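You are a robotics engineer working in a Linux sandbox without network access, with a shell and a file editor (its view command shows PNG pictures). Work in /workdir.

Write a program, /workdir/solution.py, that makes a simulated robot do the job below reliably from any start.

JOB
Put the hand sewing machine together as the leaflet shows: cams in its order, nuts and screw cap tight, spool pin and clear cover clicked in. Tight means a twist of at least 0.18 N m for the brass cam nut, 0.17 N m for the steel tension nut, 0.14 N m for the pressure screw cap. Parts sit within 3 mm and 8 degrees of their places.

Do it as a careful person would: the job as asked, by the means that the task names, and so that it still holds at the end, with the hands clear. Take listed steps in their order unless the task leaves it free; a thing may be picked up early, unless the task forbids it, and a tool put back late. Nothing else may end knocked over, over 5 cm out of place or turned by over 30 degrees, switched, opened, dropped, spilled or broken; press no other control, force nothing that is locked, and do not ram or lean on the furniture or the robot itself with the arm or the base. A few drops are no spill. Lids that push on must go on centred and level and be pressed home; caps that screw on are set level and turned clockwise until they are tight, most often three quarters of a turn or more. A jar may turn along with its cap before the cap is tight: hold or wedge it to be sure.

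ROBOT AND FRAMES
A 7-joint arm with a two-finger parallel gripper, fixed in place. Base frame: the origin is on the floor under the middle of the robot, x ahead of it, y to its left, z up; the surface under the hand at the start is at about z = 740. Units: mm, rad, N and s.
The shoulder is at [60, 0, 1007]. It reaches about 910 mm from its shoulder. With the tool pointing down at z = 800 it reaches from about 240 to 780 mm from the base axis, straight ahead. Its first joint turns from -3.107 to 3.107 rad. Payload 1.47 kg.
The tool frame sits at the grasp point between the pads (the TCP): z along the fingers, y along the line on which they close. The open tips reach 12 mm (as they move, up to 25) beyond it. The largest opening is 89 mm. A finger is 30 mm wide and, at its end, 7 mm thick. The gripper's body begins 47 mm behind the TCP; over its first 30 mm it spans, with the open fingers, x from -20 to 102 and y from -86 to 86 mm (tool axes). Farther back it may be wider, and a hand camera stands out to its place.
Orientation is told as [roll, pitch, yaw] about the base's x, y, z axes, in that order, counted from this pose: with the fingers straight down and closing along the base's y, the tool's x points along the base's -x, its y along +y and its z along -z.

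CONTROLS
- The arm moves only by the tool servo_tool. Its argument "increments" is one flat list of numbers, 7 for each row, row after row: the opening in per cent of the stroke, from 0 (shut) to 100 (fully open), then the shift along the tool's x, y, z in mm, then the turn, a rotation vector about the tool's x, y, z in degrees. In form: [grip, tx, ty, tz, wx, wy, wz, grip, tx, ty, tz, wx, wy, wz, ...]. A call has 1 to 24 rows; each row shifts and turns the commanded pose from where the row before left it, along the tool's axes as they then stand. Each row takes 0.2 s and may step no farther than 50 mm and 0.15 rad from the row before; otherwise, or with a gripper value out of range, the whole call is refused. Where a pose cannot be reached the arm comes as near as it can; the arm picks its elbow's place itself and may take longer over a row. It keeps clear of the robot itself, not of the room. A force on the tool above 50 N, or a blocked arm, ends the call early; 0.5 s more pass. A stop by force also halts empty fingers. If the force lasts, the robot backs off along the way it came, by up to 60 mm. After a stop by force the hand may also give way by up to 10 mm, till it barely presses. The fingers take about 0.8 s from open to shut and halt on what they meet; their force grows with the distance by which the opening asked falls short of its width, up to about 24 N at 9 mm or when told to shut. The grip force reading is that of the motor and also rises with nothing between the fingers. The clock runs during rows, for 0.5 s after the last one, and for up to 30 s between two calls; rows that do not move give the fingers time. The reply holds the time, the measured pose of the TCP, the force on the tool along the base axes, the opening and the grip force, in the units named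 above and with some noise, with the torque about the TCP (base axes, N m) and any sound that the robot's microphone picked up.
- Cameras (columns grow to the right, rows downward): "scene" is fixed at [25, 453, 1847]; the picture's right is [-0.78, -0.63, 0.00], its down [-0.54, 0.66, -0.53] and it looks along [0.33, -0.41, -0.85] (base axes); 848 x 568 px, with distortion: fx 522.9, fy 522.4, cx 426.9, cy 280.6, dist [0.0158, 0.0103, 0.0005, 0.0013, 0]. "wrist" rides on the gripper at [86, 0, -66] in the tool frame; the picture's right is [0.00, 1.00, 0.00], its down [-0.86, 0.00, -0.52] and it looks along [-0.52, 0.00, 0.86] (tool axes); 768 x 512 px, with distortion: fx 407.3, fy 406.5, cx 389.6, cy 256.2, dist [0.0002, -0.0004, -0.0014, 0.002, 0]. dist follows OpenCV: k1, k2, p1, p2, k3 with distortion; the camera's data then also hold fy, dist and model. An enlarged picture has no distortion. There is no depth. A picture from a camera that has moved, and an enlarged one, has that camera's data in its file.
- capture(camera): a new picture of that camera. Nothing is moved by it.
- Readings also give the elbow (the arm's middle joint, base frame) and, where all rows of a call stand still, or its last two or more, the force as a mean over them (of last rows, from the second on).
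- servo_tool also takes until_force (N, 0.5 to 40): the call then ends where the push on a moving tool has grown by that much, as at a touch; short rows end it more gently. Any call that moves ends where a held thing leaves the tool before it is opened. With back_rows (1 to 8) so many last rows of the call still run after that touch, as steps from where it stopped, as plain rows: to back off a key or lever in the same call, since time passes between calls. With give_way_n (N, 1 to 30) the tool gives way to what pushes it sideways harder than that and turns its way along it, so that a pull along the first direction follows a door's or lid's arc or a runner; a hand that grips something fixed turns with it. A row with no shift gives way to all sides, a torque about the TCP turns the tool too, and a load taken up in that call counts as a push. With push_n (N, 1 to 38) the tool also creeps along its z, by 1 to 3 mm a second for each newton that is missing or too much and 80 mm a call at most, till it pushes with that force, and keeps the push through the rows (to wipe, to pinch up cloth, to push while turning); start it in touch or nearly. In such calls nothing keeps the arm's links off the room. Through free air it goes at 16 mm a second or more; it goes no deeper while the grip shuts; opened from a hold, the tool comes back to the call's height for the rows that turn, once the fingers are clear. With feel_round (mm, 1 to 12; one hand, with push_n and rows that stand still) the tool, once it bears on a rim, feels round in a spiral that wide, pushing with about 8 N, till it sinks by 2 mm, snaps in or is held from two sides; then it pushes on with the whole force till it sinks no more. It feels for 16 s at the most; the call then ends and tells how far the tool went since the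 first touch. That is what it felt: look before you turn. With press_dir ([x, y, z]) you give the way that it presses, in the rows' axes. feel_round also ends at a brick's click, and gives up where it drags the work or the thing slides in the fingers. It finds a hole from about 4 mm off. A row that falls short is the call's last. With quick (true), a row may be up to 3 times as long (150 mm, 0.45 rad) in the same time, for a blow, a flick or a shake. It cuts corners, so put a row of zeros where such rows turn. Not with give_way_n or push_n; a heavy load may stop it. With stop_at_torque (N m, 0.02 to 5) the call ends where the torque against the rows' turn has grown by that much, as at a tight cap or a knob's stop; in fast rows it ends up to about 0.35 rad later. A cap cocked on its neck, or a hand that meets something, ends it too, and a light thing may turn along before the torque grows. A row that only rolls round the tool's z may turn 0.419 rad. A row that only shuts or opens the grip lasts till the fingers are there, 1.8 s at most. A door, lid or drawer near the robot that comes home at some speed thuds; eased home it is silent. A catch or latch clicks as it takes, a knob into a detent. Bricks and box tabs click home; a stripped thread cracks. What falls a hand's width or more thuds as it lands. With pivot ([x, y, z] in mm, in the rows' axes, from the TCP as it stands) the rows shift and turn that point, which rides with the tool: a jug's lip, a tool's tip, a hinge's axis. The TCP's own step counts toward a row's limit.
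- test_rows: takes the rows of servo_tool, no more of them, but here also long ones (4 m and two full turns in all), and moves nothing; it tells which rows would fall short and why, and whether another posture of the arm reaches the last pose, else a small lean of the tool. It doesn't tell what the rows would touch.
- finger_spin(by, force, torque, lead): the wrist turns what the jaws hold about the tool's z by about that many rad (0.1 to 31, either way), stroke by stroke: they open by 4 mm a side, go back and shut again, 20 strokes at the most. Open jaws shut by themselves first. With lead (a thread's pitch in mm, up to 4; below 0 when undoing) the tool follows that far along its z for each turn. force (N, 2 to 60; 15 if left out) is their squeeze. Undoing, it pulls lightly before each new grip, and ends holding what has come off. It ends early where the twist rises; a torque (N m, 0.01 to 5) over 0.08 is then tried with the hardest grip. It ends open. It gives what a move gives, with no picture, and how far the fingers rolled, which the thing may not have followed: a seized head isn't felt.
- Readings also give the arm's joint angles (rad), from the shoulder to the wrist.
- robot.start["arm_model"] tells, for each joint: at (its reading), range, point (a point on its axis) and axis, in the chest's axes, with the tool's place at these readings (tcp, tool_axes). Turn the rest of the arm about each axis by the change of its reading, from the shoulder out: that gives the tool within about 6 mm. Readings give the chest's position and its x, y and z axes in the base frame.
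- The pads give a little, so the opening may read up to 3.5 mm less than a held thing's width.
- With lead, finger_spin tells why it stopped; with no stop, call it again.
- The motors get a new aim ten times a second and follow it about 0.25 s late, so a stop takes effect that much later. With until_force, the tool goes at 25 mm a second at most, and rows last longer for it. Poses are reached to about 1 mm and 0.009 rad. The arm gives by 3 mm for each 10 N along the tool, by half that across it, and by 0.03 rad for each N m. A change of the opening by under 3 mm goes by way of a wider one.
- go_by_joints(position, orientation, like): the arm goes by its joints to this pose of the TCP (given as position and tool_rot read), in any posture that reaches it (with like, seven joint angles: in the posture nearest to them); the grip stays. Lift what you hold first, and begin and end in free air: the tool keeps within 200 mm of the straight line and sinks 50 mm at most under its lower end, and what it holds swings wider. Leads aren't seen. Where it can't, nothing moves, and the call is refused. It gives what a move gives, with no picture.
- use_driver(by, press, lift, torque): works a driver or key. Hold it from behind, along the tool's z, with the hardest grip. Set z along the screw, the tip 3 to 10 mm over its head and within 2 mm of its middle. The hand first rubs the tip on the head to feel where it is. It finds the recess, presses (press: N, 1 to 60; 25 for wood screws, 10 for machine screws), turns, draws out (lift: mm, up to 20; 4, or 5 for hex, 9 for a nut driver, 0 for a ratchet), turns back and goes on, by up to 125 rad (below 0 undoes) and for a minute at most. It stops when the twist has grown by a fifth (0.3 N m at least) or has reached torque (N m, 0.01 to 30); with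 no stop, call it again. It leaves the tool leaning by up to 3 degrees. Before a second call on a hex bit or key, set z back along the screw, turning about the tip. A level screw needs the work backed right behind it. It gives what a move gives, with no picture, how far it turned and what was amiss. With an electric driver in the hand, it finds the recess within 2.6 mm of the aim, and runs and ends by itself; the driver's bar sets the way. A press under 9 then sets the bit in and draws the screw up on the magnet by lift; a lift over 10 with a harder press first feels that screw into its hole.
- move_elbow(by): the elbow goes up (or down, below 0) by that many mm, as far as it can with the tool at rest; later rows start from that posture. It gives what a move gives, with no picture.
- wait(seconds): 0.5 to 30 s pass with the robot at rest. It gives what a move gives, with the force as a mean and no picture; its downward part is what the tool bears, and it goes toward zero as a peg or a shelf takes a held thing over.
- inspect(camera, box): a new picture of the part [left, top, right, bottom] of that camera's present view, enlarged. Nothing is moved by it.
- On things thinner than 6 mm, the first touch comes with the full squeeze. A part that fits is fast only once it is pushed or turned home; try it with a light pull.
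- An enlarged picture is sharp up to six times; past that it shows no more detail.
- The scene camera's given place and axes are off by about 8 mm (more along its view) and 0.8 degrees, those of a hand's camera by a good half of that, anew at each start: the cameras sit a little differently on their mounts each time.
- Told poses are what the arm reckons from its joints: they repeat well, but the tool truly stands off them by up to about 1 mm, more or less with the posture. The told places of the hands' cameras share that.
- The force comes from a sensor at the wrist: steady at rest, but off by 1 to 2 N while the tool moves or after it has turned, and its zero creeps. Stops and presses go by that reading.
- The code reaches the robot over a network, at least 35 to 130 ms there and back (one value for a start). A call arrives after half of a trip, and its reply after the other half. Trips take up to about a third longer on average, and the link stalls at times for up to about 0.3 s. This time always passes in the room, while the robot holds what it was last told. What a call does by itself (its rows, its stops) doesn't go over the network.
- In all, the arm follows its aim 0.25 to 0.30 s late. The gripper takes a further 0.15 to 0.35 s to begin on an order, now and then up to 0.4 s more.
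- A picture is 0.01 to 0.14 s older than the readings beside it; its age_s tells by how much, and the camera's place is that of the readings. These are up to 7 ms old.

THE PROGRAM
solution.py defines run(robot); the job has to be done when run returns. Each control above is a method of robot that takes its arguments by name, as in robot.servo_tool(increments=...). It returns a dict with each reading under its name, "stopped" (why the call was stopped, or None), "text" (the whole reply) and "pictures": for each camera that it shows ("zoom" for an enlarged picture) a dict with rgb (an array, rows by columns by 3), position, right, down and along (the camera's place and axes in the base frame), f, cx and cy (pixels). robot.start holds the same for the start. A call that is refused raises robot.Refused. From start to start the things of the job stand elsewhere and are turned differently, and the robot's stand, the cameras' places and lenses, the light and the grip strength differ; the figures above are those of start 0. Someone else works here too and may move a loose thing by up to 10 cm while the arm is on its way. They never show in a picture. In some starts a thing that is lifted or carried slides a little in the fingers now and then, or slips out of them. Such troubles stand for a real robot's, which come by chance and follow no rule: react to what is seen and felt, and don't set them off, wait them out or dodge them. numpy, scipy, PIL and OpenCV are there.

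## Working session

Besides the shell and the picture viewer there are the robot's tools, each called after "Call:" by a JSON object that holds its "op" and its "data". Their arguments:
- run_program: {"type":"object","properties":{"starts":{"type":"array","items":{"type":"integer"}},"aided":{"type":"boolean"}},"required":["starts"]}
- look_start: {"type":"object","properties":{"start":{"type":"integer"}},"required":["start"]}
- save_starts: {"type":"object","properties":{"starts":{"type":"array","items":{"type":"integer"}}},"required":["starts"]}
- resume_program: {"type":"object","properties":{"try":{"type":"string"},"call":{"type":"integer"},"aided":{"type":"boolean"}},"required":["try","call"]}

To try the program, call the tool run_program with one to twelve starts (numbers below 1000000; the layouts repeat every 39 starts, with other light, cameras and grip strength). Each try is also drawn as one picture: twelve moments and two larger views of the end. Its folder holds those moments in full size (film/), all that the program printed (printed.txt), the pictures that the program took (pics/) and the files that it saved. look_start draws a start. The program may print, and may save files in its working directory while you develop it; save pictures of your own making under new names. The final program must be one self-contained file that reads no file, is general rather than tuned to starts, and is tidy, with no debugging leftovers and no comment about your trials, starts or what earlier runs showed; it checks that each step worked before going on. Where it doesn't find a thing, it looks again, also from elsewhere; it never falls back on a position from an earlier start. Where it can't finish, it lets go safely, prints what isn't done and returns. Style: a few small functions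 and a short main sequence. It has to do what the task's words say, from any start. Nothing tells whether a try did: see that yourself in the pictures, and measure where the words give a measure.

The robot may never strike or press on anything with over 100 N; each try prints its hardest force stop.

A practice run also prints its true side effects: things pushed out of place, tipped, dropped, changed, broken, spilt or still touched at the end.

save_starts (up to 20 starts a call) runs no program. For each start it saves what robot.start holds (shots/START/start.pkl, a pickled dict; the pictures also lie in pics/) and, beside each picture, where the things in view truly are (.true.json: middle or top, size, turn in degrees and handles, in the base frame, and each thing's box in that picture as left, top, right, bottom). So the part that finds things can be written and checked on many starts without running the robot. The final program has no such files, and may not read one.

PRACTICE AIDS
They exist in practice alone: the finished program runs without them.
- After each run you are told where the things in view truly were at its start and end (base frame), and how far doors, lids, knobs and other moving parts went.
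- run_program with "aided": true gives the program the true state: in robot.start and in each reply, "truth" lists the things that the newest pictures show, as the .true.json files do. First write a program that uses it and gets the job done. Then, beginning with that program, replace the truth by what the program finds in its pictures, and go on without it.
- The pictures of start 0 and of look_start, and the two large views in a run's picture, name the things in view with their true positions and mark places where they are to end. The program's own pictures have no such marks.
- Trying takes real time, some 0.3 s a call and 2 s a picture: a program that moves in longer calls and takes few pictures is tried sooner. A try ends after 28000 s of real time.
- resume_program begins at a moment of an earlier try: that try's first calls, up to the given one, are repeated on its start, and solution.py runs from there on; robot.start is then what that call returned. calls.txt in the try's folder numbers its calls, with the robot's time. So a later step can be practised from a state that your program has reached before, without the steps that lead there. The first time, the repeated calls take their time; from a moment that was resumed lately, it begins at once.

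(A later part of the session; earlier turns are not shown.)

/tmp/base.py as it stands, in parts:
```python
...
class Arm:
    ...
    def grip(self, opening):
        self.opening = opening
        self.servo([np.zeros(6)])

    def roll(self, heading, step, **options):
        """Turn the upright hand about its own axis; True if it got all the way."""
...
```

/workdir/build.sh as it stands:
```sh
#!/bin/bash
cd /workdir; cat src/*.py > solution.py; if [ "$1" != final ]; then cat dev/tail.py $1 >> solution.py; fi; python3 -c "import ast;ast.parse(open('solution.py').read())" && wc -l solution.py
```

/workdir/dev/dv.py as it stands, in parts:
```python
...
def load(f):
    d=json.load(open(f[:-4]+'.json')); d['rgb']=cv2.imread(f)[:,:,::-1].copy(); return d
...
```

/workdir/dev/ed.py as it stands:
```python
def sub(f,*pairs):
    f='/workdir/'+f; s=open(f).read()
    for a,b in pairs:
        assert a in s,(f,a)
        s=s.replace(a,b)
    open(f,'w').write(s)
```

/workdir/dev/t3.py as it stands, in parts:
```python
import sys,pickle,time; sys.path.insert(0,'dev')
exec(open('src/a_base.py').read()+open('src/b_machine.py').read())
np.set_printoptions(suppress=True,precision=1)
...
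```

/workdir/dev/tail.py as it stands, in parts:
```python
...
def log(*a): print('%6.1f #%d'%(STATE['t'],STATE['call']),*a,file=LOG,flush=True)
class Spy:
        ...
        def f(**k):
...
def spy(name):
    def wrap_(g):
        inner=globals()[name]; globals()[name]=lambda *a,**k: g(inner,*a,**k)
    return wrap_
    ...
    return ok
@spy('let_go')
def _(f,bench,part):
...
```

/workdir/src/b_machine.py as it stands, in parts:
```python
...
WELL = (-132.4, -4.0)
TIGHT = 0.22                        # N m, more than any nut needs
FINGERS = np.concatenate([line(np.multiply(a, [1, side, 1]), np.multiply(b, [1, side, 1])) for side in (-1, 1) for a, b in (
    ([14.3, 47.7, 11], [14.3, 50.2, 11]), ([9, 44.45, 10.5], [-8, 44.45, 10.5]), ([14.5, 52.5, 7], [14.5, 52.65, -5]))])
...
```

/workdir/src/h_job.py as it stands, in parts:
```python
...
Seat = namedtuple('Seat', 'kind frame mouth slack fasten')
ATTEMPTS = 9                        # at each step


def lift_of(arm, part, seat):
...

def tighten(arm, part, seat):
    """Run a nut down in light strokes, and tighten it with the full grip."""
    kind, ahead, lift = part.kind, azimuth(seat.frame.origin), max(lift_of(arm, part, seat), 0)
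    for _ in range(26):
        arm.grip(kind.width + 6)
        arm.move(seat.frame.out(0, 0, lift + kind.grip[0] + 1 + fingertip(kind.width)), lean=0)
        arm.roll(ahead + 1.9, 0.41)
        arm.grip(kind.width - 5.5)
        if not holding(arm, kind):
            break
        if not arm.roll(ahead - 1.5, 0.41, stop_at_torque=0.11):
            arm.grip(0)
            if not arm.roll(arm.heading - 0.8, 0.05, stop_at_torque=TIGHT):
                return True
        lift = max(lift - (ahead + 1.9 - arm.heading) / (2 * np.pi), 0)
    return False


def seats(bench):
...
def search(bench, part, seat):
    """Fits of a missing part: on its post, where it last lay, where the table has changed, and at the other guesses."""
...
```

Call:
{"op": "resume_program", "data": {"try": "029_start7", "call": 322, "aided": true}}

```text
start 7: the program ran to its end; ended at 597 s after 72 calls; force stops 0; side effects: none; picture: runs/032_start7/film.png
truly, at the start (base frame, mm): bobbin case middle [612.0, 130.0, 747.0], turned -122.0 degrees; orange bobbin middle [304.0, 347.0, 746.0], turned -137.0 degrees; bobbin cover plate middle [469.0, 198.0, 758.0], turned -90.0 degrees; blue stitch cam middle [370.0, 301.0, 753.0], turned 69.0 degrees; yellow stitch cam middle [533.0, 282.0, 753.0], turned -90.0 degrees; red stitch cam middle [418.0, 372.0, 744.0], turned -76.0 degrees; white stitch cam middle [385.0, 207.0, 753.0], turned 52.0 degrees; green stitch cam middle [292.0, 218.0, 753.0], turned -13.0 degrees; tension disc middle [277.0, -398.0, 758.0], turned -90.0 degrees; tension disc middle [341.0, -398.0, 758.0], turned -90.0 degrees; spring cup middle [241.0, -72.0, 748.0], turned 38.0 degrees; red spool felt middle [405.0, -398.0, 758.0],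 turned -90.0 degrees; teal thread spool middle [469.0, -482.0, 777.0], turned -90.0 degrees; wooden crank handle middle [277.0, -482.0, 761.0], turned 90.0 degrees; brass cam nut middle [487.0, -424.0, 755.0], turned 80.0 degrees; clear cam cover middle [489.0, -594.0, 770.0], turned 95.0 degrees
truly, at the end (base frame, mm): bobbin cover plate middle [431.0, 66.0, 803.0], turned -90.0 degrees; blue stitch cam middle [435.0, -187.0, 969.0], turned -91.0 degrees; yellow stitch cam middle [435.0, -187.0, 977.0], turned -90.0 degrees; red stitch cam middle [435.0, -187.0, 985.0], turned 180.0 degrees; white stitch cam middle [435.0, -187.0, 993.0], turned 0.0 degrees; green stitch cam middle [435.0, -187.0, 1001.0], turned -90.0 degrees; tension disc middle [277.0, -398.0, 758.0], turned -90.0 degrees; tension disc middle [341.0, -398.0, 758.0], turned -90.0 degrees; spring cup middle [241.0, -72.0, 748.0], turned 38.0 degrees; red spool felt middle [405.0, -398.0, 758.0], turned -90.0 degrees; teal thread spool middle [469.0, -482.0, 777.0], turned -90.0 degrees; wooden crank handle middle [277.0, -482.0, 761.0], turned 90.0 degrees; brass cam nut middle [435.0, -187.0, 1011.0], turned 87.0 degrees; clear cam cover middle [489.0, -594.0, 770.0], turned 95.0 degrees; steel tension nut middle [548.0, -438.0, 755.0], turned 176.0 degrees; pressure screw cap middle [577.0, 79.0, 752.0], turned -164.0 degrees
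brass open 0.0 [105.0]
shut -0.03
6 0.21 0.11 0.03 [100.0] 25.8 28.2 
11 0.31 0.19 0.14 [96.0] 25.8 27.5 
17 0.36 0.15 0.15 [91.0] 25.8 28.6 
23 0.31 0.15 0.13 [90.0] 26.2 27.9 
29 0.28 0.19 0.1 [89.0] 27.0 27.6 
34 0.21 0.18 0.07 [89.0] 27.0 28.5 
40 0.14 0.14 0.08 [89.0] 27.0 27.5 
46 0.06 0.06 -0.02 [89.0] 26.2 28.2 
52 0.13 0.09 0.07 [89.0] 25.5 27.7 
57 0.4 0.26 0.22 [88.0] 25.8 28.0 
63 0.32 0.22 0.21 [88.0] 26.2 27.6 
69 0.28 0.23 0.1 [87.0] 27.0 28.0 
74 0.19 0.17 0.06 [87.0] 27.0 27.6 
80 0.11 0.08 0.05 [87.0] 26.2 28.0 
86 0.0 0.0 -0.09 [87.0] 25.8 28.1 
92 0.24 0.16 0.09 [87.0] 25.5 28.5 
open 0.01 [87.0]
```

Call:
{"op": "resume_program", "data": {"try": "029_start7", "call": 511, "aided": true}}

```text
start 7: the program ran to its end; ended at 931 s after 72 calls; force stops 0; side effects: none; picture: runs/033_start7/film.png
truly, at the start (base frame, mm): bobbin case middle [612.0, 130.0, 747.0], turned -122.0 degrees; orange bobbin middle [304.0, 347.0, 746.0], turned -137.0 degrees; bobbin cover plate middle [469.0, 198.0, 758.0], turned -90.0 degrees; blue stitch cam middle [370.0, 301.0, 753.0], turned 69.0 degrees; yellow stitch cam middle [533.0, 282.0, 753.0], turned -90.0 degrees; red stitch cam middle [418.0, 372.0, 744.0], turned -76.0 degrees; white stitch cam middle [385.0, 207.0, 753.0], turned 52.0 degrees; green stitch cam middle [292.0, 218.0, 753.0], turned -13.0 degrees; tension disc middle [277.0, -398.0, 758.0], turned -90.0 degrees; tension disc middle [341.0, -398.0, 758.0], turned -90.0 degrees; spring cup middle [241.0, -72.0, 748.0], turned 38.0 degrees; red spool felt middle [405.0, -398.0, 758.0], turned -90.0 degrees; teal thread spool middle [469.0, -482.0, 777.0], turned -90.0 degrees; wooden crank handle middle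 [277.0, -482.0, 761.0], turned 90.0 degrees; brass cam nut middle [487.0, -424.0, 755.0], turned 80.0 degrees; clear cam cover middle [489.0, -594.0, 770.0], turned 95.0 degrees
truly, at the end (base frame, mm): bobbin cover plate middle [431.0, 66.0, 803.0], turned -90.0 degrees; blue stitch cam middle [435.0, -187.0, 969.0], turned -91.0 degrees; yellow stitch cam middle [435.0, -187.0, 977.0], turned -90.0 degrees; red stitch cam middle [435.0, -187.0, 985.0], turned 180.0 degrees; white stitch cam middle [435.0, -187.0, 993.0], turned 0.0 degrees; green stitch cam middle [435.0, -187.0, 1001.0], turned -90.0 degrees; tension disc middle [435.0, -58.0, 972.0], turned -42.0 degrees; tension disc middle [435.0, -58.0, 967.0], turned -46.0 degrees; spring cup middle [435.0, -58.0, 983.0], turned 67.0 degrees; red spool felt middle [405.0, -398.0, 758.0], turned -90.0 degrees; teal thread spool middle [469.0, -482.0, 777.0], turned -90.0 degrees; wooden crank handle middle [277.0, -482.0, 761.0], turned 89.0 degrees; brass cam nut middle [435.0, -187.0, 1011.0], turned 105.0 degrees; clear cam cover middle [435.0, -187.0, 997.0], turned 114.0 degrees; steel tension nut middle [435.0, -58.0, 997.0], turned 110.0 degrees; pressure screw cap middle [435.0, 2.0, 977.0], turned -171.0 degrees
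steel open 0.0 [126.0]
shut 0.0
6 0.19 0.09 0.05 [122.0] 23.2 27.4 
11 0.34 0.11 0.08 [118.0] 23.6 27.9 
17 0.33 0.19 0.09 [114.0] 23.6 27.6 
23 0.26 0.23 0.11 [113.0] 23.9 27.7 
29 0.2 0.15 0.09 [113.0] 24.3 27.8 
34 0.16 0.12 0.1 [113.0] 24.3 28.2 
40 0.1 0.09 0.06 [113.0] 23.9 27.8 
46 -0.01 -0.06 -0.04 [113.0] 23.6 28.3 
52 0.25 0.15 0.13 [112.0] 23.2 27.9 
57 0.29 0.16 0.16 [112.0] 23.6 27.6 
63 0.24 0.14 0.07 [111.0] 23.9 28.0 
69 0.2 0.15 0.15 [111.0] 23.9 27.8 
74 0.14 0.11 0.07 [111.0] 23.9 28.2 
80 0.08 0.06 -0.01 [111.0] 23.6 27.5 
86 0.11 0.1 -0.02 [111.0] 23.2 27.9 
92 0.35 0.17 0.11 [110.0] 23.2 27.9 
open 0.0 [110.0]
```

```bash
cd /workdir; python3 -c "
import pickle;st=pickle.load(open('shots/0/start.pkl','rb'));m=st['arm_model'];print([j['range'] for j in m['joints']] if 'joints' in m else m)" | cut -c1-600; cat dev/ed.py
```

```text
{'at': [-0.43424, -0.16738, -0.32132, 1.67011, -0.05271, 1.63066, 2.38639], 'range': [[-3.05433, 3.05433], [-2.02458, 2.05949], [-3.05433, 3.05433], [-0.05236, 3.15905], [-3.05433, 3.05433], [-1.65806, 3.10669], [-3.05433, 3.05433]], 'point': [[60.0, 0.0, 0.0], [60.0, 0.0, 0.0], [15.7, 20.5, 288.9], [53.3, -15.2, 297.2], [296.2, -249.2, 394.9], [296.2, -249.2, 394.9], [351.6, -301.2, 297.9]], 'axis': [[0.0, 0.0, 1.0], [0.4208, 0.9072, 0.0], [-0.1512, 0.0701, 0.986], [0.6818, 0.7297, 0.0526], [0.7272, -0.6838, 0.0596], [0.685, 0.7285, 0.0], [-0.0001, 0.0001, -1.0]], 'slides': [False, False, Fal
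def sub(f,*pairs):
    f='/workdir/'+f; s=open(f).read()
    for a,b in pairs:
        assert a in s,(f,a)
        s=s.replace(a,b)
    open(f,'w').write(s)
```

```bash
cd /workdir; python3 - <<'E'
import sys; sys.path.insert(0,'dev')
from ed import sub
sub('src/b_machine.py',("TIGHT = 0.22                        # N m, more than any nut needs\n",""))
sub('src/h_job.py',("ATTEMPTS = 9                        # at each step\n","ATTEMPTS = 9                        # at each step\nTIGHT, AMPLE = 0.22, 0.31           # N m: more than any nut needs, and about what the fingers can give\n"),
('''def tighten(arm, part, seat):''','''def twist(arm):
    """Turn a seated nut on in short steps with the full grip; returns the most that it withstood once at rest."""
    zero, most = arm.reply['wrist_torque'][2], 0.0
    arm.grip(0)
    for _ in range(16):
        arm.roll(arm.heading - 0.1, 0.05)
        most = max(most, arm.reply['wrist_torque'][2] - zero)
        if most > AMPLE:
            break
    return most


def tighten(arm, part, seat):'''),
('''stop_at_torque=TIGHT):
                return True
''','''stop_at_torque=TIGHT):
                arm.grip(kind.width + 6)
                arm.roll(ahead + 0.8, 0.41)
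                if twist(arm) > TIGHT:
                    return True
'''))
sub('dev/tail.py',("@spy('let_go')","@spy('twist')\ndef _(f,arm):\n    c=STATE['call']; v=f(arm); log('TWIST %.2f'%v,STATE['call']-c-1); return v\n@spy('let_go')"))
E
./build.sh; ls runs/029_start7/pics | head -30; ls v | head -50
```

```text
1507 solution.py
000_scene.json
000_scene.png
000_wrist.json
000_wrist.png
008_wrist.json
008_wrist.png
011_wrist.json
011_wrist.png
016_wrist.json
016_wrist.png
021_wrist.json
021_wrist.png
027_wrist.json
027_wrist.png
030_wrist.json
030_wrist.png
034_wrist.json
034_wrist.png
038_wrist.json
038_wrist.png
041_wrist.json
041_wrist.png
045_wrist.json
045_wrist.png
048_wrist.json
048_wrist.png
052_wrist.json
052_wrist.png
057_wrist.json
057_wrist.png
a.jpg
a.png
b.jpg
c.jpg
m0.jpg
m12.jpg
m18.jpg
m24.jpg
m30.jpg
m36.jpg
m6.jpg
```

```bash
cd /workdir; ls runs/029_start7/pics | grep zoom | head -3
```

```text
058_zoom.json
058_zoom.png
063_zoom.json
```

View /workdir/runs/029_start7/pics/058_zoom.png

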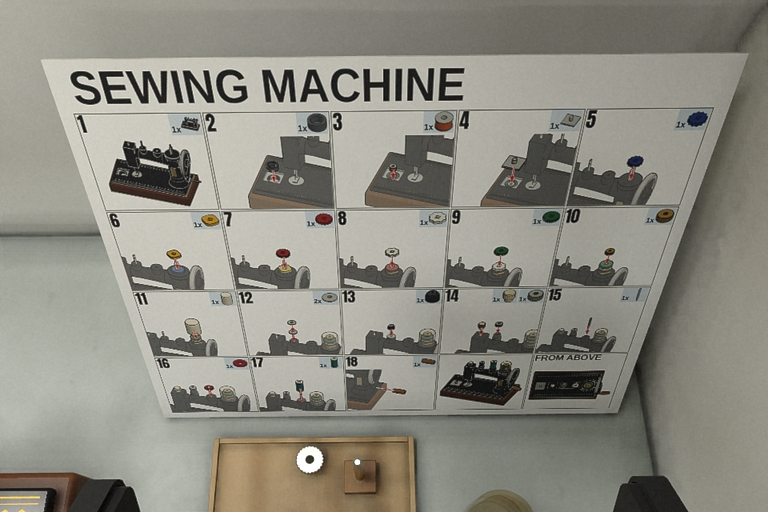

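Call:
{"op": "run_program", "data": {"starts": [11,12,14,15,17,18,19,21], "aided": true}}

```text
start 11: the program ran to its end; ended at 1116 s after 684 calls; force stops 1, the hardest at 50 N; side effects: none; picture: runs/034_start11/film.png
truly, at the start (base frame, mm): bobbin case middle [242.0, 258.0, 747.0], turned 166.0 degrees; orange bobbin middle [427.0, 402.0, 755.0], turned -130.0 degrees; bobbin cover plate middle [482.0, 402.0, 758.0], turned -91.0 degrees; blue stitch cam middle [374.0, 495.0, 753.0], turned 12.0 degrees; yellow stitch cam middle [576.0, 296.0, 744.0], turned 64.0 degrees; red stitch cam middle [235.0, 322.0, 744.0], turned 144.0 degrees; white stitch cam middle [358.0, 417.0, 753.0], turned 140.0 degrees; green stitch cam middle [293.0, 508.0, 753.0], turned 143.0 degrees; tension disc middle [277.0, -198.0, 758.0], turned -90.0 degrees; tension disc middle [341.0, -198.0, 758.0], turned -90.0 degrees; spring cup middle [361.0, 588.0, 748.0], turned 96.0 degrees; red spool felt middle [405.0, -198.0, 758.0], turned -90.0 degrees; wooden crank handle middle [277.0, -282.0, 761.0], turned 90.0 degrees; brass cam nut middle [480.0, -254.0, 755.0], turned -121.0 degrees; clear cam cover middle [479.0, -386.0, 770.0], turned 4.0 degrees; steel tension nut middle [588.0, -62.0, 747.0], turned 20.0 degrees
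truly, at the end (base frame, mm): bobbin cover plate middle [431.0, 266.0, 803.0], turned -90.0 degrees; blue stitch cam middle [435.0, 13.0, 969.0], turned 0.0 degrees; yellow stitch cam middle [435.0, 13.0, 977.0], turned -1.0 degrees; red stitch cam middle [435.0, 13.0, 985.0], turned 90.0 degrees; white stitch cam middle [435.0, 13.0, 993.0], turned 89.0 degrees; green stitch cam middle [435.0, 13.0, 1001.0], turned 0.0 degrees; tension disc middle [435.0, 142.0, 967.0], turned -30.0 degrees; tension disc middle [435.0, 142.0, 972.0], turned -29.0 degrees; spring cup middle [435.0, 143.0, 983.0], turned 55.0 degrees; red spool felt middle [435.0, 80.0, 967.0], turned -11.0 degrees; teal thread spool middle [435.0, 80.0, 998.0], turned 14.0 degrees; wooden crank handle middle [377.0, -89.0, 879.0], turned 0.0 degrees; brass cam nut middle [435.0, 13.0, 1011.0], turned -80.0 degrees; clear cam cover middle [435.0, 13.0, 996.0], turned 44.0 degrees; steel tension nut middle [435.0, 142.0, 997.0], turned 21.0 degrees; pressure screw cap middle [435.0, 202.0, 977.0], turned -101.0 degrees
trying again: the brass cam nut is not in the fingers
the machine is put together

start 12: the program ran to its end; ended at 1322 s after 843 calls; force stops 0; side effects: none; picture: runs/034_start12/film.png
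truly, at the start (base frame, mm): bobbin case middle [321.0, 280.0, 747.0], turned 110.0 degrees; orange bobbin middle [375.0, 100.0, 746.0], turned 172.0 degrees; bobbin cover plate middle [569.0, 298.0, 758.0], turned -90.0 degrees; blue stitch cam middle [446.0, 378.0, 753.0], turned -143.0 degrees; yellow stitch cam middle [633.0, 382.0, 753.0], turned -90.0 degrees; red stitch cam middle [368.0, 477.0, 744.0], turned -105.0 degrees; white stitch cam middle [448.0, 285.0, 753.0], turned -147.0 degrees; green stitch cam middle [469.0, 473.0, 744.0], turned -60.0 degrees; tension disc middle [377.0, -291.0, 758.0], turned -91.0 degrees; tension disc middle [441.0, -292.0, 758.0], turned -91.0 degrees; spring cup middle [337.0, 201.0, 748.0], turned 22.0 degrees; red spool felt middle [505.0, -293.0, 758.0], turned -91.0 degrees; teal thread spool middle [568.0, -378.0, 777.0], turned -91.0 degrees; wooden crank handle middle [376.0, -375.0, 761.0], turned 90.0 degrees; brass cam nut middle [627.0, -463.0, 747.0], turned -6.0 degrees; clear cam cover middle [504.0, -377.0, 779.0], turned -91.0 degrees
truly, at the end (base frame, mm): bobbin cover plate middle [531.0, 166.0, 803.0], turned -90.0 degrees; blue stitch cam middle [535.0, -87.0, 969.0], turned 90.0 degrees; yellow stitch cam middle [535.0, -87.0, 977.0], turned -90.0 degrees; red stitch cam middle [535.0, -87.0, 985.0], turned 180.0 degrees; white stitch cam middle [535.0, -87.0, 993.0], turned 179.0 degrees; green stitch cam middle [535.0, -87.0, 1001.0], turned -91.0 degrees; tension disc middle [535.0, 42.0, 972.0], turned -26.0 degrees; tension disc middle [535.0, 42.0, 967.0], turned -26.0 degrees; spring cup middle [535.0, 42.0, 983.0], turned -9.0 degrees; red spool felt middle [535.0, -20.0, 967.0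], turned -111.0 degrees; teal thread spool middle [536.0, -21.0, 998.0], turned -51.0 degrees; wooden crank handle middle [477.0, -191.0, 879.0], turned -180.0 degrees; brass cam nut middle [535.0, -87.0, 1011.0], turned 6.0 degrees; clear cam cover middle [535.0, -87.0, 996.0], turned -61.0 degrees; steel tension nut middle [535.0, 42.0, 997.0], turned 62.0 degrees; pressure screw cap middle [535.0, 102.0, 977.0], turned 0.0 degrees
trying again: the bobbin case is not in the fingers
trying again: the yellow cam is not in the fingers
the machine is put together

start 14: the program ran to its end; ended at 991 s after 622 calls; force stops 0; side effects: none; picture: runs/034_start14/film.png
truly, at the start (base frame, mm): bobbin case middle [345.0, 145.0, 747.0], turned -100.0 degrees; orange bobbin middle [531.0, 237.0, 755.0], turned -157.0 degrees; bobbin cover plate middle [697.0, 146.0, 749.0], turned 104.0 degrees; blue stitch cam middle [525.0, 333.0, 753.0], turned -90.0 degrees; yellow stitch cam middle [349.0, 423.0, 744.0], turned -19.0 degrees; red stitch cam middle [397.0, 332.0, 753.0], turned -90.0 degrees; white stitch cam middle [589.0, 333.0, 753.0], turned -90.0 degrees; green stitch cam middle [461.0, 332.0, 753.0], turned -90.0 degrees; tension disc middle [373.0, -375.0, 758.0], turned -97.0 degrees; tension disc middle [437.0, -383.0, 758.0], turned -97.0 degrees; spring cup middle [454.0, 224.0, 757.0], turned 86.0 degrees; red spool felt middle [500.0, -391.0, 758.0], turned -97.0 degrees; teal thread spool middle [718.0, -214.0, 768.0], turned 78.0 degrees; wooden crank handle middle [363.0, -459.0, 761.0], turned 83.0 degrees; brass cam nut middle [598.0, -392.0, 755.0], turned -178.0 degrees; clear cam cover middle [490.0, -474.0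, 779.0], turned -97.0 degrees
truly, at the end (base frame, mm): bobbin cover plate middle [531.0, 116.0, 803.0], turned 90.0 degrees; blue stitch cam middle [535.0, -137.0, 969.0], turned 179.0 degrees; yellow stitch cam middle [535.0, -137.0, 977.0], turned -90.0 degrees; red stitch cam middle [535.0, -137.0, 985.0], turned -90.0 degrees; white stitch cam middle [535.0, -137.0, 993.0], turned 179.0 degrees; green stitch cam middle [535.0, -137.0, 1001.0], turned 180.0 degrees; tension disc middle [535.0, -8.0, 972.0], turned -46.0 degrees; tension disc middle [535.0, -8.0, 967.0], turned -45.0 degrees; spring cup middle [535.0, -8.0, 983.0], turned 16.0 degrees; red spool felt middle [535.0, -70.0, 967.0], turned -107.0 degrees; teal thread spool middle [534.0, -70.0, 998.0], turned 158.0 degrees; wooden crank handle middle [477.0, -238.0, 879.0], turned 1.0 degrees; brass cam nut middle [535.0, -137.0, 1011.0], turned -177.0 degrees; clear cam cover middle [535.0, -137.0, 996.0], turned -67.0 degrees; steel tension nut middle [535.0, -8.0, 997.0], turned -129.0 degrees; pressure screw cap middle [535.0, 52.0, 977.0], turned 50.0 degrees
the machine is put together

start 15: the program ran to its end; ended at 1091 s after 650 calls; force stops 0; side effects: none; picture: runs/034_start15/film.png
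truly, at the start (base frame, mm): bobbin case middle [312.0, 323.0, 756.0], turned 158.0 degrees; orange bobbin middle [629.0, 204.0, 746.0], turned -38.0 degrees; bobbin cover plate middle [302.0, 83.0, 749.0], turned 6.0 degrees; blue stitch cam middle [721.0, 97.0, 744.0], turned -9.0 degrees; yellow stitch cam middle [467.0, 351.0, 753.0], turned -177.0 degrees; red stitch cam middle [397.0, 281.0, 753.0], turned 17.0 degrees; white stitch cam middle [380.0, 482.0, 744.0], turned -37.0 degrees; green stitch cam middle [410.0, 356.0, 753.0], turned -96.0 degrees; tension disc middle [327.0, -298.0, 758.0], turned -90.0 degrees; tension disc middle [391.0, -298.0, 758.0], turned -90.0 degrees; spring cup middle [417.0, 408.0, 757.0], turned -18.0 degrees; red spool felt middle [455.0, -298.0, 758.0], turned -90.0 degrees; teal thread spool middle [545.0, -322.0, 777.0], turned -8.0 degrees; wooden crank handle middle [327.0, -382.0, 761.0], turned 91.0 degrees; brass cam nut middle [271.0, -402.0, 747.0], turned -44.0 degrees; clear cam cover middle [455.0, -382.0, 779.0], turned -90.0 degrees
truly, at the end (base frame, mm): bobbin cover plate middle [481.0, 166.0, 803.0], turned 0.0 degrees; blue stitch cam middle [485.0, -87.0, 969.0], turned -91.0 degrees; yellow stitch cam middle [485.0, -87.0, 977.0], turned 90.0 degrees; red stitch cam middle [485.0, -87.0, 985.0], turned -90.0 degrees; white stitch cam middle [485.0, -87.0, 993.0], turned -90.0 degrees; green stitch cam middle [485.0, -87.0, 1001.0], turned -180.0 degrees; tension disc middle [485.0, 42.0, 972.0], turned -26.0 degrees; tension disc middle [485.0, 42.0, 967.0], turned -39.0 degrees; spring cup middle [485.0, 42.0, 983.0], turned -88.0 degrees; red spool felt middle [485.0, -20.0, 967.0],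 turned -99.0 degrees; teal thread spool middle [486.0, -21.0, 998.0], turned 23.0 degrees; wooden crank handle middle [427.0, -189.0, 879.0], turned -180.0 degrees; brass cam nut middle [485.0, -87.0, 1011.0], turned -74.0 degrees; clear cam cover middle [485.0, -87.0, 996.0], turned -60.0 degrees; steel tension nut middle [485.0, 42.0, 997.0], turned -38.0 degrees; pressure screw cap middle [485.0, 102.0, 977.0], turned -110.0 degrees
the machine is put together

start 17: the program ran to its end; ended at 1080 s after 691 calls; force stops 0; side effects: none; picture: runs/034_start17/film.png
truly, at the start (base frame, mm): bobbin case middle [291.0, 279.0, 747.0], turned -39.0 degrees; orange bobbin middle [494.0, 377.0, 755.0], turned 138.0 degrees; bobbin cover plate middle [728.0, 176.0, 749.0], turned 0.0 degrees; blue stitch cam middle [425.0, 406.0, 753.0], turned -10.0 degrees; yellow stitch cam middle [583.0, 432.0, 753.0], turned -90.0 degrees; red stitch cam middle [457.0, 531.0, 744.0], turned -27.0 degrees; white stitch cam middle [386.0, 327.0, 753.0], turned -133.0 degrees; green stitch cam middle [271.0, 199.0, 744.0], turned 67.0 degrees; tension disc middle [327.0, -248.0, 758.0], turned -90.0 degrees; tension disc middle [391.0, -248.0, 758.0], turned -90.0 degrees; spring cup middle [326.0, 71.0, 748.0], turned 72.0 degrees; red spool felt middle [455.0, -248.0, 758.0], turned -90.0 degrees; wooden crank handle middle [327.0, -332.0, 761.0], turned 90.0 degrees; brass cam nut middle [653.0, -87.0, 747.0], turned 161.0 degrees; clear cam cover middle [455.0, -332.0, 779.0], turned -90.0 degrees; steel tension nut middle [547.0, -345.0, 755.0], turned 173.0 degrees
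truly, at the end (base frame, mm): bobbin cover plate middle [481.0, 216.0, 803.0], turned -180.0 degrees; blue stitch cam middle [485.0, -37.0, 969.0], turned -90.0 degrees; yellow stitch cam middle [485.0, -37.0, 977.0], turned -90.0 degrees; red stitch cam middle [485.0, -37.0, 985.0], turned -90.0 degrees; white stitch cam middle [485.0, -37.0, 993.0], turned 180.0 degrees; green stitch cam middle [485.0, -37.0, 1001.0], turned 0.0 degrees; tension disc middle [485.0, 92.0, 972.0], turned -33.0 degrees; tension disc middle [485.0, 92.0, 967.0], turned -35.0 degrees; spring cup middle [485.0, 92.0, 983.0], turned 72.0 degrees; red spool felt middle [485.0, 30.0, 967.0], turned -11.0 degrees; teal thread spool middle [485.0, 30.0, 998.0], turned 176.0 degrees; wooden crank handle middle [427.0, -139.0, 879.0], turned 0.0 degrees; brass cam nut middle [485.0, -37.0, 1011.0], turned 145.0 degrees; clear cam cover middle [485.0, -37.0, 996.0], turned -50.0 degrees; steel tension nut middle [485.0, 92.0, 997.0], turned 151.0 degrees; pressure screw cap middle [485.0, 152.0, 977.0], turned -31.0 degrees
trying again: the cover plate is not in the fingers
the machine is put together

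start 18: the program ran to its end; ended at 1094 s after 686 calls; force stops 0; side effects: none; picture: runs/034_start18/film.png
truly, at the start (base frame, mm): bobbin case middle [380.0, 317.0, 756.0], turned -99.0 degrees; orange bobbin middle [270.0, 346.0, 746.0], turned 119.0 degrees; bobbin cover plate middle [519.0, 248.0, 758.0], turned -90.0 degrees; blue stitch cam middle [463.0, 405.0, 744.0], turned -62.0 degrees; yellow stitch cam middle [374.0, 415.0, 744.0], turned 108.0 degrees; red stitch cam middle [318.0, 258.0, 753.0], turned -92.0 degrees; white stitch cam middle [519.0, 332.0, 753.0], turned -90.0 degrees; green stitch cam middle [391.0, 229.0, 753.0], turned -125.0 degrees; tension disc middle [327.0, -348.0, 758.0], turned -90.0 degrees; tension disc middle [391.0, -348.0, 758.0], turned -90.0 degrees; spring cup middle [725.0, 47.0, 748.0], turned -52.0 degrees; red spool felt middle [455.0, -348.0, 758.0], turned -90.0 degrees; teal thread spool middle [269.0, -284.0, 768.0], turned 6.0 degrees; wooden crank handle middle [327.0, -432.0, 761.0], turned -20.0 degrees; brass cam nut middle [519.0, -348.0, 755.0], turned -90.0 degrees; clear cam cover middle [587.0, -333.0, 779.0], turned -124.0 degrees
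truly, at the end (base frame, mm): bobbin cover plate middle [481.0, 116.0, 803.0], turned -90.0 degrees; blue stitch cam middle [485.0, -137.0, 969.0], turned -90.0 degrees; yellow stitch cam middle [485.0, -137.0, 977.0], turned 0.0 degrees; red stitch cam middle [485.0, -137.0, 985.0], turned -90.0 degrees; white stitch cam middle [485.0, -137.0, 993.0], turned 180.0 degrees; green stitch cam middle [485.0, -137.0, 1001.0], turned 90.0 degrees; tension disc middle [485.0, -8.0, 972.0], turned -36.0 degrees; spring cup middle [485.0, -8.0, 983.0], turned 173.0 degrees; red spool felt middle [485.0, -71.0, 967.0], turned -97.0 degrees; teal thread spool middle [485.0, -71.0, 998.0], turned 46.0 degrees; wooden crank handle middle [427.0, -239.0, 879.0], turned 0.0 degrees; brass cam nut middle [485.0, -137.0, 1011.0], turned -105.0 degrees; clear cam cover middle [485.0, -137.0, 996.0], turned -114.0 degrees; steel tension nut middle [485.0, -8.0, 997.0], turned 39.0 degrees; pressure screw cap middle [485.0, 52.0, 977.0], turned 9.0 degrees; spool pin middle [485.0, -70.0, 992.0], turned -63.0 degrees
trying again: the cover plate is not in the fingers
trying again: the spring cup is not in the fingers
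the machine is put together

start 19: the program ran to its end; ended at 1279 s after 821 calls; force stops 0; side effects: none; picture: runs/034_start19/film.png
truly, at the start (base frame, mm): bobbin case middle [358.0, 470.0, 747.0], turned -148.0 degrees; orange bobbin middle [678.0, 187.0, 746.0], turned 22.0 degrees; bobbin cover plate middle [552.0, 292.0, 758.0], turned -90.0 degrees; blue stitch cam middle [488.0, 376.0, 753.0], turned -90.0 degrees; yellow stitch cam middle [616.0, 376.0, 753.0], turned -90.0 degrees; red stitch cam middle [360.0, 376.0, 753.0], turned -90.0 degrees; white stitch cam middle [489.0, 478.0, 744.0], turned 34.0 degrees; green stitch cam middle [370.0, 276.0, 753.0], turned -106.0 degrees; tension disc middle [377.0, -298.0, 758.0], turned -90.0 degrees; tension disc middle [441.0, -298.0, 758.0], turned -90.0 degrees; spring cup middle [459.0, 265.0, 757.0], turned 34.0 degrees; red spool felt middle [505.0, -298.0, 758.0], turned -90.0 degrees; teal thread spool middle [616.0, -347.0, 777.0], turned 69.0 degrees; wooden crank handle middle [377.0, -382.0, 761.0], turned 92.0 degrees; brass cam nut middle [569.0, -298.0, 755.0], turned -90.0 degrees; clear cam cover middle [598.0, -480.0, 770.0], turned 65.0 degrees
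truly, at the end (base frame, mm): bobbin cover plate middle [532.0, 166.0, 803.0], turned -90.0 degrees; blue stitch cam middle [535.0, -87.0, 969.0], turned 180.0 degrees; yellow stitch cam middle [535.0, -87.0, 977.0], turned -90.0 degrees; red stitch cam middle [535.0, -87.0, 985.0], turned -90.0 degrees; white stitch cam middle [535.0, -87.0, 993.0], turned -90.0 degrees; green stitch cam middle [535.0, -87.0, 1001.0], turned -180.0 degrees; tension disc middle [535.0, 43.0, 967.0], turned -27.0 degrees; tension disc middle [535.0, 42.0, 972.0], turned -27.0 degrees; spring cup middle [535.0, 42.0, 983.0], turned -27.0 degrees; red spool felt middle [535.0, -20.0, 967.0], turned -110.0 degrees; teal thread spool middle [535.0, -20.0, 998.0], turned 108.0 degrees; wooden crank handle middle [477.0, -189.0, 879.0], turned 0.0 degrees; brass cam nut middle [535.0, -87.0, 1011.0], turned -89.0 degrees; clear cam cover middle [535.0, -87.0, 996.0], turned 95.0 degrees; steel tension nut middle [535.0, 42.0, 997.0], turned -27.0 degrees; pressure screw cap middle [535.0, 102.0, 977.0], turned -110.0 degrees
trying again: the cover plate is not in the fingers
trying again: the white cam is not in the fingers
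the machine is put together

start 21: the program ran to its end; ended at 1032 s after 687 calls; force stops 0; side effects: none; picture: runs/034_start21/film.png
truly, at the start (base frame, mm): bobbin case middle [489.0, 426.0, 747.0], turned 24.0 degrees; orange bobbin middle [382.0, 341.0, 755.0], turned -17.0 degrees; bobbin cover plate middle [561.0, 242.0, 758.0], turned -90.0 degrees; blue stitch cam middle [300.0, 435.0, 744.0], turned 83.0 degrees; yellow stitch cam middle [625.0, 326.0, 753.0], turned -90.0 degrees; red stitch cam middle [297.0, 12.0, 744.0], turned -65.0 degrees; white stitch cam middle [561.0, 326.0, 753.0], turned -90.0 degrees; green stitch cam middle [433.0, 326.0, 753.0], turned -90.0 degrees; tension disc middle [320.0, -363.0, 758.0], turned -87.0 degrees; tension disc middle [384.0, -360.0, 758.0], turned -87.0 degrees; spring cup middle [274.0, 164.0, 748.0], turned -96.0 degrees; red spool felt middle [448.0, -357.0, 758.0], turned -87.0 degrees; teal thread spool middle [516.0, -438.0, 777.0], turned -87.0 degrees; wooden crank handle middle [324.0, -447.0, 761.0], turned 93.0 degrees; brass cam nut middle [564.0, -342.0, 755.0], turned 9.0 degrees; clear cam cover middle [452.0, -441.0, 779.0], turned -87.0 degrees
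truly, at the end (base frame, mm): bobbin cover plate middle [481.0, 116.0, 803.0], turned -90.0 degrees; blue stitch cam middle [485.0, -137.0, 969.0], turned 0.0 degrees; yellow stitch cam middle [485.0, -137.0, 977.0], turned -89.0 degrees; red stitch cam middle [485.0, -137.0, 985.0], turned -90.0 degrees; white stitch cam middle [485.0, -137.0, 993.0], turned -180.0 degrees; green stitch cam middle [485.0, -137.0, 1001.0], turned 180.0 degrees; tension disc middle [485.0, -8.0, 972.0], turned -36.0 degrees; tension disc middle [485.0, -8.0, 967.0], turned -35.0 degrees; spring cup middle [485.0, -8.0, 983.0], turned -136.0 degrees; red spool felt middle [485.0, -70.0, 967.0], turned -97.0 degrees; teal thread spool middle [484.0, -69.0, 998.0], turned -57.0 degrees; wooden crank handle middle [427.0, -238.0, 879.0], turned 0.0 degrees; brass cam nut middle [485.0, -137.0, 1011.0], turned -6.0 degrees; clear cam cover middle [485.0, -137.0, 996.0], turned -57.0 degrees; steel tension nut middle [485.0, -8.0, 997.0], turned -61.0 degrees; pressure screw cap middle [485.0, 52.0, 977.0], turned 149.0 degrees
the machine is put together
```

```bash
cd /workdir; for s in 11 12 14 15 17 18 19 21; do echo == $s $(grep -E "TWIST" runs/034_start$s/log.txt | awk '{print $4"/"$5}') $(grep END runs/034_start$s/log.txt); grep -E "FAILED|SCRUT" runs/034_start$s/log.txt | cut -c1-200; done; echo; sed -n '/STEP crank/,$p' runs/034_start12/log.txt | sed -E 's/ +/ /g; s/Tz \S+//; s/j \[[^]]*\]//' | cut -c1-220
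```

```text
== 11 0.30/16 0.34/6 0.32/9 1115.9 #684 END real 1505 []
 376.9 #250 FAILED the brass cam nut is not in the fingers
 443.2 #305 SCRUT 47 brass cam nut [8 9 0] [415.6 -14.   15.5] slope 0 sup 0.79 [([416.0, -13.0, 15.0], 0)] cpu 2.3
== 12 0.24/16 0.26/16 0.21/16 0.21/16 0.23/16 1321.6 #843 END real 1809 []
 148.4 #114 FAILED the bobbin case is not in the fingers
 212.4 #169 SCRUT 23 bobbin case [2 3 7] [-199.1 -174.9   16.8] slope 90 sup 0.78 [([-200.0, -175.0, 18.0], 90)] cpu 3.3
 400.3 #273 FAILED the yellow cam is not in the fingers
 469.6 #329 SCRUT 43 yellow cam [3 5 6] [-276.7   99.7   13. ] slope 0 sup 0.96 [([-278.0, 100.0, 14.0], 0)] cpu 5.3
== 14 0.32/5 0.40/1 0.33/6 990.8 #622 END real 1339 []
== 15 0.39/7 0.36/5 0.32/4 1091.2 #650 END real 1483 []
== 17 0.33/8 0.39/5 0.29/16 1080.4 #691 END real 1455 []
 195.4 #149 FAILED the cover plate is not in the fingers
 267.0 #206 SCRUT 29 cover plate [3 6 1] [-32.7 240.1   9. ] slope 0 sup 0.76 [([-33.0, 241.0, 9.0], 0)] cpu 11.5
== 18 0.35/5 0.44/2 0.32/2 1094.2 #686 END real 1441 []
 199.9 #149 FAILED the cover plate is not in the fingers
 647.8 #406 FAILED the spring cup is not in the fingers
 713.4 #459 SCRUT 62 spring cup [6 2 5] [-87.5 304.5   8. ] slope 0 sup 0.93 [([-88.0, 304.0, 8.0], 0)] cpu 2.4
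== 19 0.24/16 0.28/16 0.21/16 0.21/16 0.24/16 1278.5 #821 END real 1760 []
 195.9 #150 FAILED the cover plate is not in the fingers
 260.3 #205 SCRUT 29 cover plate [3 5 0] [-227.6    6.9   18. ] slope 0 sup 0.83 [([-227.0, 8.0, 21.0], 6)] cpu 10.8
 427.7 #286 FAILED the white cam is not in the fingers
 494.8 #342 SCRUT 45 white cam [5 3 2] [-404.3  -30.5   11.8] slope 22 sup 0.87 [([-404.0, -30.0, 11.0], 22)] cpu 5.2
== 21 0.30/16 0.31/16 0.21/16 0.25/16 1032.0 #687 END real 1481 []

1291.6 #824 === STEP crank handle real 1760
1291.6 #824 PLAN crank handle [ 432.8 -160. 20.2] zaxis 0.0 h -0.72 lean 0.00 -> h -1.14 lean -0.00 foot [-25. 0. 19.9] cpu 0.2
1292.9 #825 . servo 1 [ 534.8 -20.6 1120.6] F [ 0.2 0.1 -0.1]  w 35.9 0.0  | 
1294.8 #826 . servo 1 [ 534.7 -20.6 1121. ] F [ 0.1 -0.1 0. ]  w 29.7 0.1  | 
1296.9 #827 . go_by 0 [ 492.7 -211.4 1120.2] F [ 0.4 -0.2 -0.1]  w 29.7 0.2  | 
1298.3 #828 . go_by 0 [ 374.9 -373.6 1120.4] F [ 0.3 -0.1 0.1]  w 29.7 0.1  | 
1301.2 #829 . servo 7 [ 375.2 -373.9 864.8] F [ 0.1 -0.3 0. ]  w 29.7 0.0  | 
1301.2 #830 LOC 85 sight crank handle d [0.5 0.1 0. ] rot [ 0. -0. 0.3] sup 0.78 truth-fit [ 0.5 -0.9 1.4] tilt 90 cpu 0.1
1304.5 #831 . servo 3 {'until_force': 8} [ 375.7 -374.3 805.3] F [ 0.4 0. -0.1]  w 29.7 0.1  | 
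1306.6 #832 . servo 7 {'until_force': 5} [ 376. -374.3 779.2] F [ 0.1 -0.1 -0.2]  w 29.7 0.0  | 
1307.8 #833 . servo 1 [ 375.9 -374.2 780.1] F [-0.4 0. 0.1]  w 21.9 20.9  | 
1307.8 #833 ROUTE top 161 len 268 cpu 0.5
1310.7 #834 . servo 9 [ 476.6 -256.5 900.4] F [-0.1 -0.6 -0.1]  w 21.9 21.6  | 
1310.7 #835 LOC 86 feel_hold crank handle d [0.2 0.1 0.8] rot [ 0. 0. -0.3] sup 0.80 truth-fit [1.3 0.5 1.4] tilt 90 cpu 0.2
1311.9 #836 . servo 1 [ 476.3 -249.1 898.9] F [ 0. 0. -0.3]  w 21.9 21.1  | 
1312.8 #837 . servo 1 [ 477.3 -248.7 900.3] F [-0.1 -0.3 -0.2]  w 21.9 20.9  | 
1312.8 #837 lift 59.9 xy [-0.5 0.7]
1316.6 #838 . servo 16 {'until_force': 6} [ 476.5 -187.6 899.8] F [-0.6 -0.9 -2.2]  w 21.9 20.8  | 
1316.6 #838 lift -1.2 xy [ 0. -0.1]
1317.8 #839 . servo 1 [ 476.6 -187.6 900.7] F [-0.1 0.3 0.1]  w 28.1 0.0  | 
1318.9 #840 . servo 2 [ 476.2 -187.7 924.5] F [ 0. 0.2 -0.3]  w 28.1 0.1  | 
1319.9 #841 . servo 2 [ 476.3 -187.9 985.2] F [ 0.1 0.3 -0.1]  w 28.1 0.1  | 
1319.9 #842 LOC 87 look_on_post crank handle d [ 0.2 -0.2 2. ] rot [-0. -0. -0.] sup 0.85 truth-fit [1. 0.6 0. ] tilt 90 cpu 0.1
1321.6 #843 . servo 4 [ 476.8 -187.7 1119.7] F [ 0.1 0.3 -0.1]  w 28.1 0.0  | 
1321.6 #843 END real 1809 []
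```

```bash
cd /workdir; grep -n -iE "50 N|above 50|force on the tool (rose|was|above|exce)|backed" runs/034_start11/log.txt | cut -c1-400 | head
```

```text
45:  79.9 #57    . go_by 0  [ 302.2 -461.6 1161.6] F [-2.7  0.  -0.6] Tz 0.08 w 88.7 0.0 j [-1.   0.1 -0.1  1.4  0.   1.6 -0.1] | stopped: the force on the tool passed its limit at 50 N (the readings are from after the stop)
```

```bash
cd /workdir; sed -n 36,54p runs/034_start11/log.txt | sed -E 's/ +/ /g; s/Tz \S+//' | cut -c1-200; grep -h "look_on_post" runs/029_*/log.txt runs/034_*/log.txt | python3 -c "
import sys,re,collections,numpy as np
D=collections.defaultdict(list)
for l in sys.stdin:
    m=re.search(r'look_on_post (.*) d \[(.*?)\] rot \[(.*?)\] sup (\S+)',l); d=list(map(float,m[2].split()))
    D[m[1]].append((d[2],float(m[4])))
for k,v in D.items(): print(k,' '.join('%.1f/%.0f'%(a,b*100) for a,b in v))
"
```

```text
 71.4 #49 . go_by 0 [ 376.3 -367.2 1156.2] F [-4.3 -0.9 -0.3]  w 88.7 0.1 j [-0.7 -0.4 -0.2 2.1 0.3 0.9 -0.7] | 
 72.7 #50 . go_by 0 [ 287.6 -418.9 1159.4] F [-3.2 -0.7 -0.6]  w 88.7 0.1 j [-1. -0.2 -0.1 1.8 0.1 1.3 -0.3] | 
 74.0 #51 . go_by 0 [ 194.7 -447.7 1164.9] F [0.9 6.6 0.4]  w 88.7 0.0 j [-1.1 0. -0.2 1.5 -0. 1.6 -0.1] | 
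 74.0 #51 astray [3.5 2.2 1.1] deg 1.5
 75.1 #52 . wait 0 {'seconds': 0.5} [ 194.3 -447.8 1164.9] F [ 0.9 6.2 -0.2]  w 88.7 0.0 j [-1.1 0. -0.2 1.5 -0. 1.6 -0.1] | 
 75.1 #53 LOC 1 examine thread spool d [-1.3 0.2 0. ] rot [ 0. -0. 0.] sup 0.88 truth-fit [ 0. -0.8 -0.2] tilt 0 cpu 0.1
 77.2 #54 . go_by 0 [ 235.1 -426.1 1161.4] F [-2.3 -0.5 -0.8]  w 88.7 0.0 j [-1.1 -0. -0.1 1.5 -0. 1.6 -0.1] | 
 78.3 #55 . wait 0 {'seconds': 0.5} [ 235.2 -426. 1161.4] F [-2.2 -0.5 -0.7]  w 88.7 0.0 j [-1.1 -0. -0.1 1.5 -0. 1.6 -0.1] | 
 78.3 #56 LOC 2 examine crank handle d [-1.4 5.5 0. ] rot [ 0. -0. 0.1] sup 0.73 truth-fit [ 0.2 -1. 0.6] tilt 90 cpu 0.2
 79.9 #57 . go_by 0 [ 302.2 -461.6 1161.6] F [-2.7 0. -0.6]  w 88.7 0.0 j [-1. 0.1 -0.1 1.4 0. 1.6 -0.1] | stopped: the force on the tool passed its limit at 50 N (the readings are from after the stop
 79.9 #57 astray [-98.6 31.7 11.9] deg 8.1
 81.0 #58 . wait 0 {'seconds': 0.5} [ 300.9 -461.3 1161.9] F [-2.3 0.3 -0.6]  w 88.7 0.0 j [-1. 0.1 -0.1 1.4 0. 1.6 -0.1] | 
 81.0 #59 LOC 3 examine clear cover d [-0.4 -0.9 -0. ] rot [-0. 0. -0.] sup 0.75 truth-fit [ 0.1 0.2 -0.2] tilt 0 cpu 0.1
 83.5 #60 . go_by 0 [ 226.4 -344.6 1159.3] F [-2.5 -0.5 -0.7]  w 88.7 0.0 j [-1.1 -0.3 -0. 1.8 0. 1.6 -0.2] | 
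 84.6 #61 . wait 0 {'seconds': 0.5} [ 226.3 -344.7 1159.2] F [-2.4 -0.5 -0.7]  w 88.7 0.0 j [-1.1 -0.3 -0. 1.8 0. 1.6 -0.2] | 
 84.6 #62 LOC 4 examine tension disc d [0.8 0.2 0. ] rot [ 0. 0. -0.] sup 0.89 truth-fit [ 0.1 -0.8 -0.2] tilt 0 cpu 0.1
 85.8 #63 . go_by 0 [ 285.6 -353. 1157. ] F [-2.3 -0.5 -0.9]  w 88.7 0.0 j [-1.1 -0.2 0. 1.8 0. 1.5 -0.2] | 
 86.9 #64 . wait 0 {'seconds': 0.5} [ 285.6 -352.9 1156.9] F [-2.4 -0.7 -0.6]  w 88.7 0.0 j [-1.1 -0.2 0. 1.8 0. 1.5 -0.2] | 
 86.9 #65 LOC 5 examine tension disc d [-0.3 0.6 0. ] rot [ 0. -0. 0.] sup 0.88 truth-fit [ 0.1 -1.2 -0.2] tilt 0 cpu 0.1
bobbin case 0.2/77 -0.5/76 -0.7/73 -0.6/79 -0.8/71 -0.8/31 -1.2/30 -0.5/76 -2.1/76 0.1/74 -1.0/75 -0.6/77 -1.1/69 -0.3/71
bobbin -1.1/68 0.1/64 -0.3/63 -0.7/67 -0.3/63 -1.1/64 -0.5/62 0.4/62 -1.0/66 0.5/62 -0.6/64 0.1/66
cover plate -1.5/75 -0.8/70 -1.0/66 -1.0/65 -0.2/66 -1.2/67 -1.3/69 0.3/67 1.0/43 -0.6/74 1.2/47 -1.0/67 -0.7/40 -0.4/59 0.0/61
blue cam 4.8/38 -0.4/67 -0.0/64 0.3/57 1.2/66 0.6/68 0.4/65 -0.7/66 3.9/45 1.0/66 -0.5/69 0.1/69 0.7/68 1.2/68
yellow cam 1.5/79 0.3/66 -0.5/81 1.4/68 0.1/73 -2.6/51 -0.0/67 -0.7/58 1.5/69 -0.2/71 -0.5/64 0.1/63 0.3/64
red cam -0.9/75 0.0/70 -1.0/72 2.1/78 -0.3/78 -0.7/72 -2.0/69 0.2/72 -0.5/78 -0.1/76 -0.1/67 0.3/66
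white cam 0.3/74 0.4/67 -0.7/78 1.7/74 -0.1/67 -0.6/71 -0.5/61 -0.0/77 0.4/75 -0.3/68 3.3/50 0.6/68 0.7/63
green cam 0.7/87 -0.1/91 -0.4/87 1.8/88 0.1/92 -0.7/86 -1.3/84 1.0/85 -1.1/88 0.2/87 -0.7/93 -0.7/88
brass cam nut 0.4/76 0.6/82 -0.6/75 2.4/83 -10.3/17 -0.3/84 -0.1/82 -1.7/80 0.9/82 -0.1/83 0.0/81 0.4/81 -0.1/84
clear cover -0.6/72 0.1/66 -0.6/65 1.6/69 0.3/68 -0.5/73 -1.6/60 0.7/70 -0.1/61 -0.7/64 0.3/65 0.2/62
tension disc 1.5/82 1.0/83 0.1/77 0.7/81 -0.2/75 -0.6/82 2.1/79 1.4/81 0.4/77 -0.4/77 0.4/83 -0.5/85 -0.6/80 -1.1/82 0.6/82 0.4/77 0.0/75 -0.9/75 -0.5/79 1.2/69 0.2/78 0.3/80 -0.2/80 0.0/83
spring cup 0.1/78 -0.1/86 0.4/79 4.3/74 2.9/74 2.0/74 -0.3/79 -0.3/83 -0.1/72 1.3/81 -0.9/83 -15.3/43 -0.5/79 -0.2/74 1.0/63
screw cap 0.7/75 0.7/79 -0.6/71 2.0/79 0.4/77 -0.3/80 -0.8/69 0.7/76 0.3/68 0.3/76 0.2/76 0.6/79
steel tension nut -0.2/74 0.7/78 -0.0/67 2.4/77 -0.4/87 -0.2/83 -1.5/76 0.5/83 -0.6/87 -0.0/72 -0.1/84 0.6/75
spool pin -2.2/74 -1.7/79 1.7/77 -0.1/69 -2.3/71 -0.2/82 -0.5/74 -0.2/72 -0.5/74 -0.1/81 0.1/67 -0.9/73
spool felt 1.2/70 1.4/67 1.3/71 1.6/69 0.7/66 0.2/65 0.4/73 1.6/65 0.9/65 0.1/71 0.9/67 0.3/72
thread spool 0.1/93 0.5/88 -0.1/91 1.5/91 0.6/86 -0.1/88 -0.9/90 0.8/87 0.3/87 0.5/89 -0.2/87 1.0/88
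crank handle -0.9/87 0.2/81 -1.1/79 -0.3/85 -0.0/78 2.0/85 -1.2/83 -0.2/86 0.2/80 0.0/84 0.3/83 -0.3/82
```

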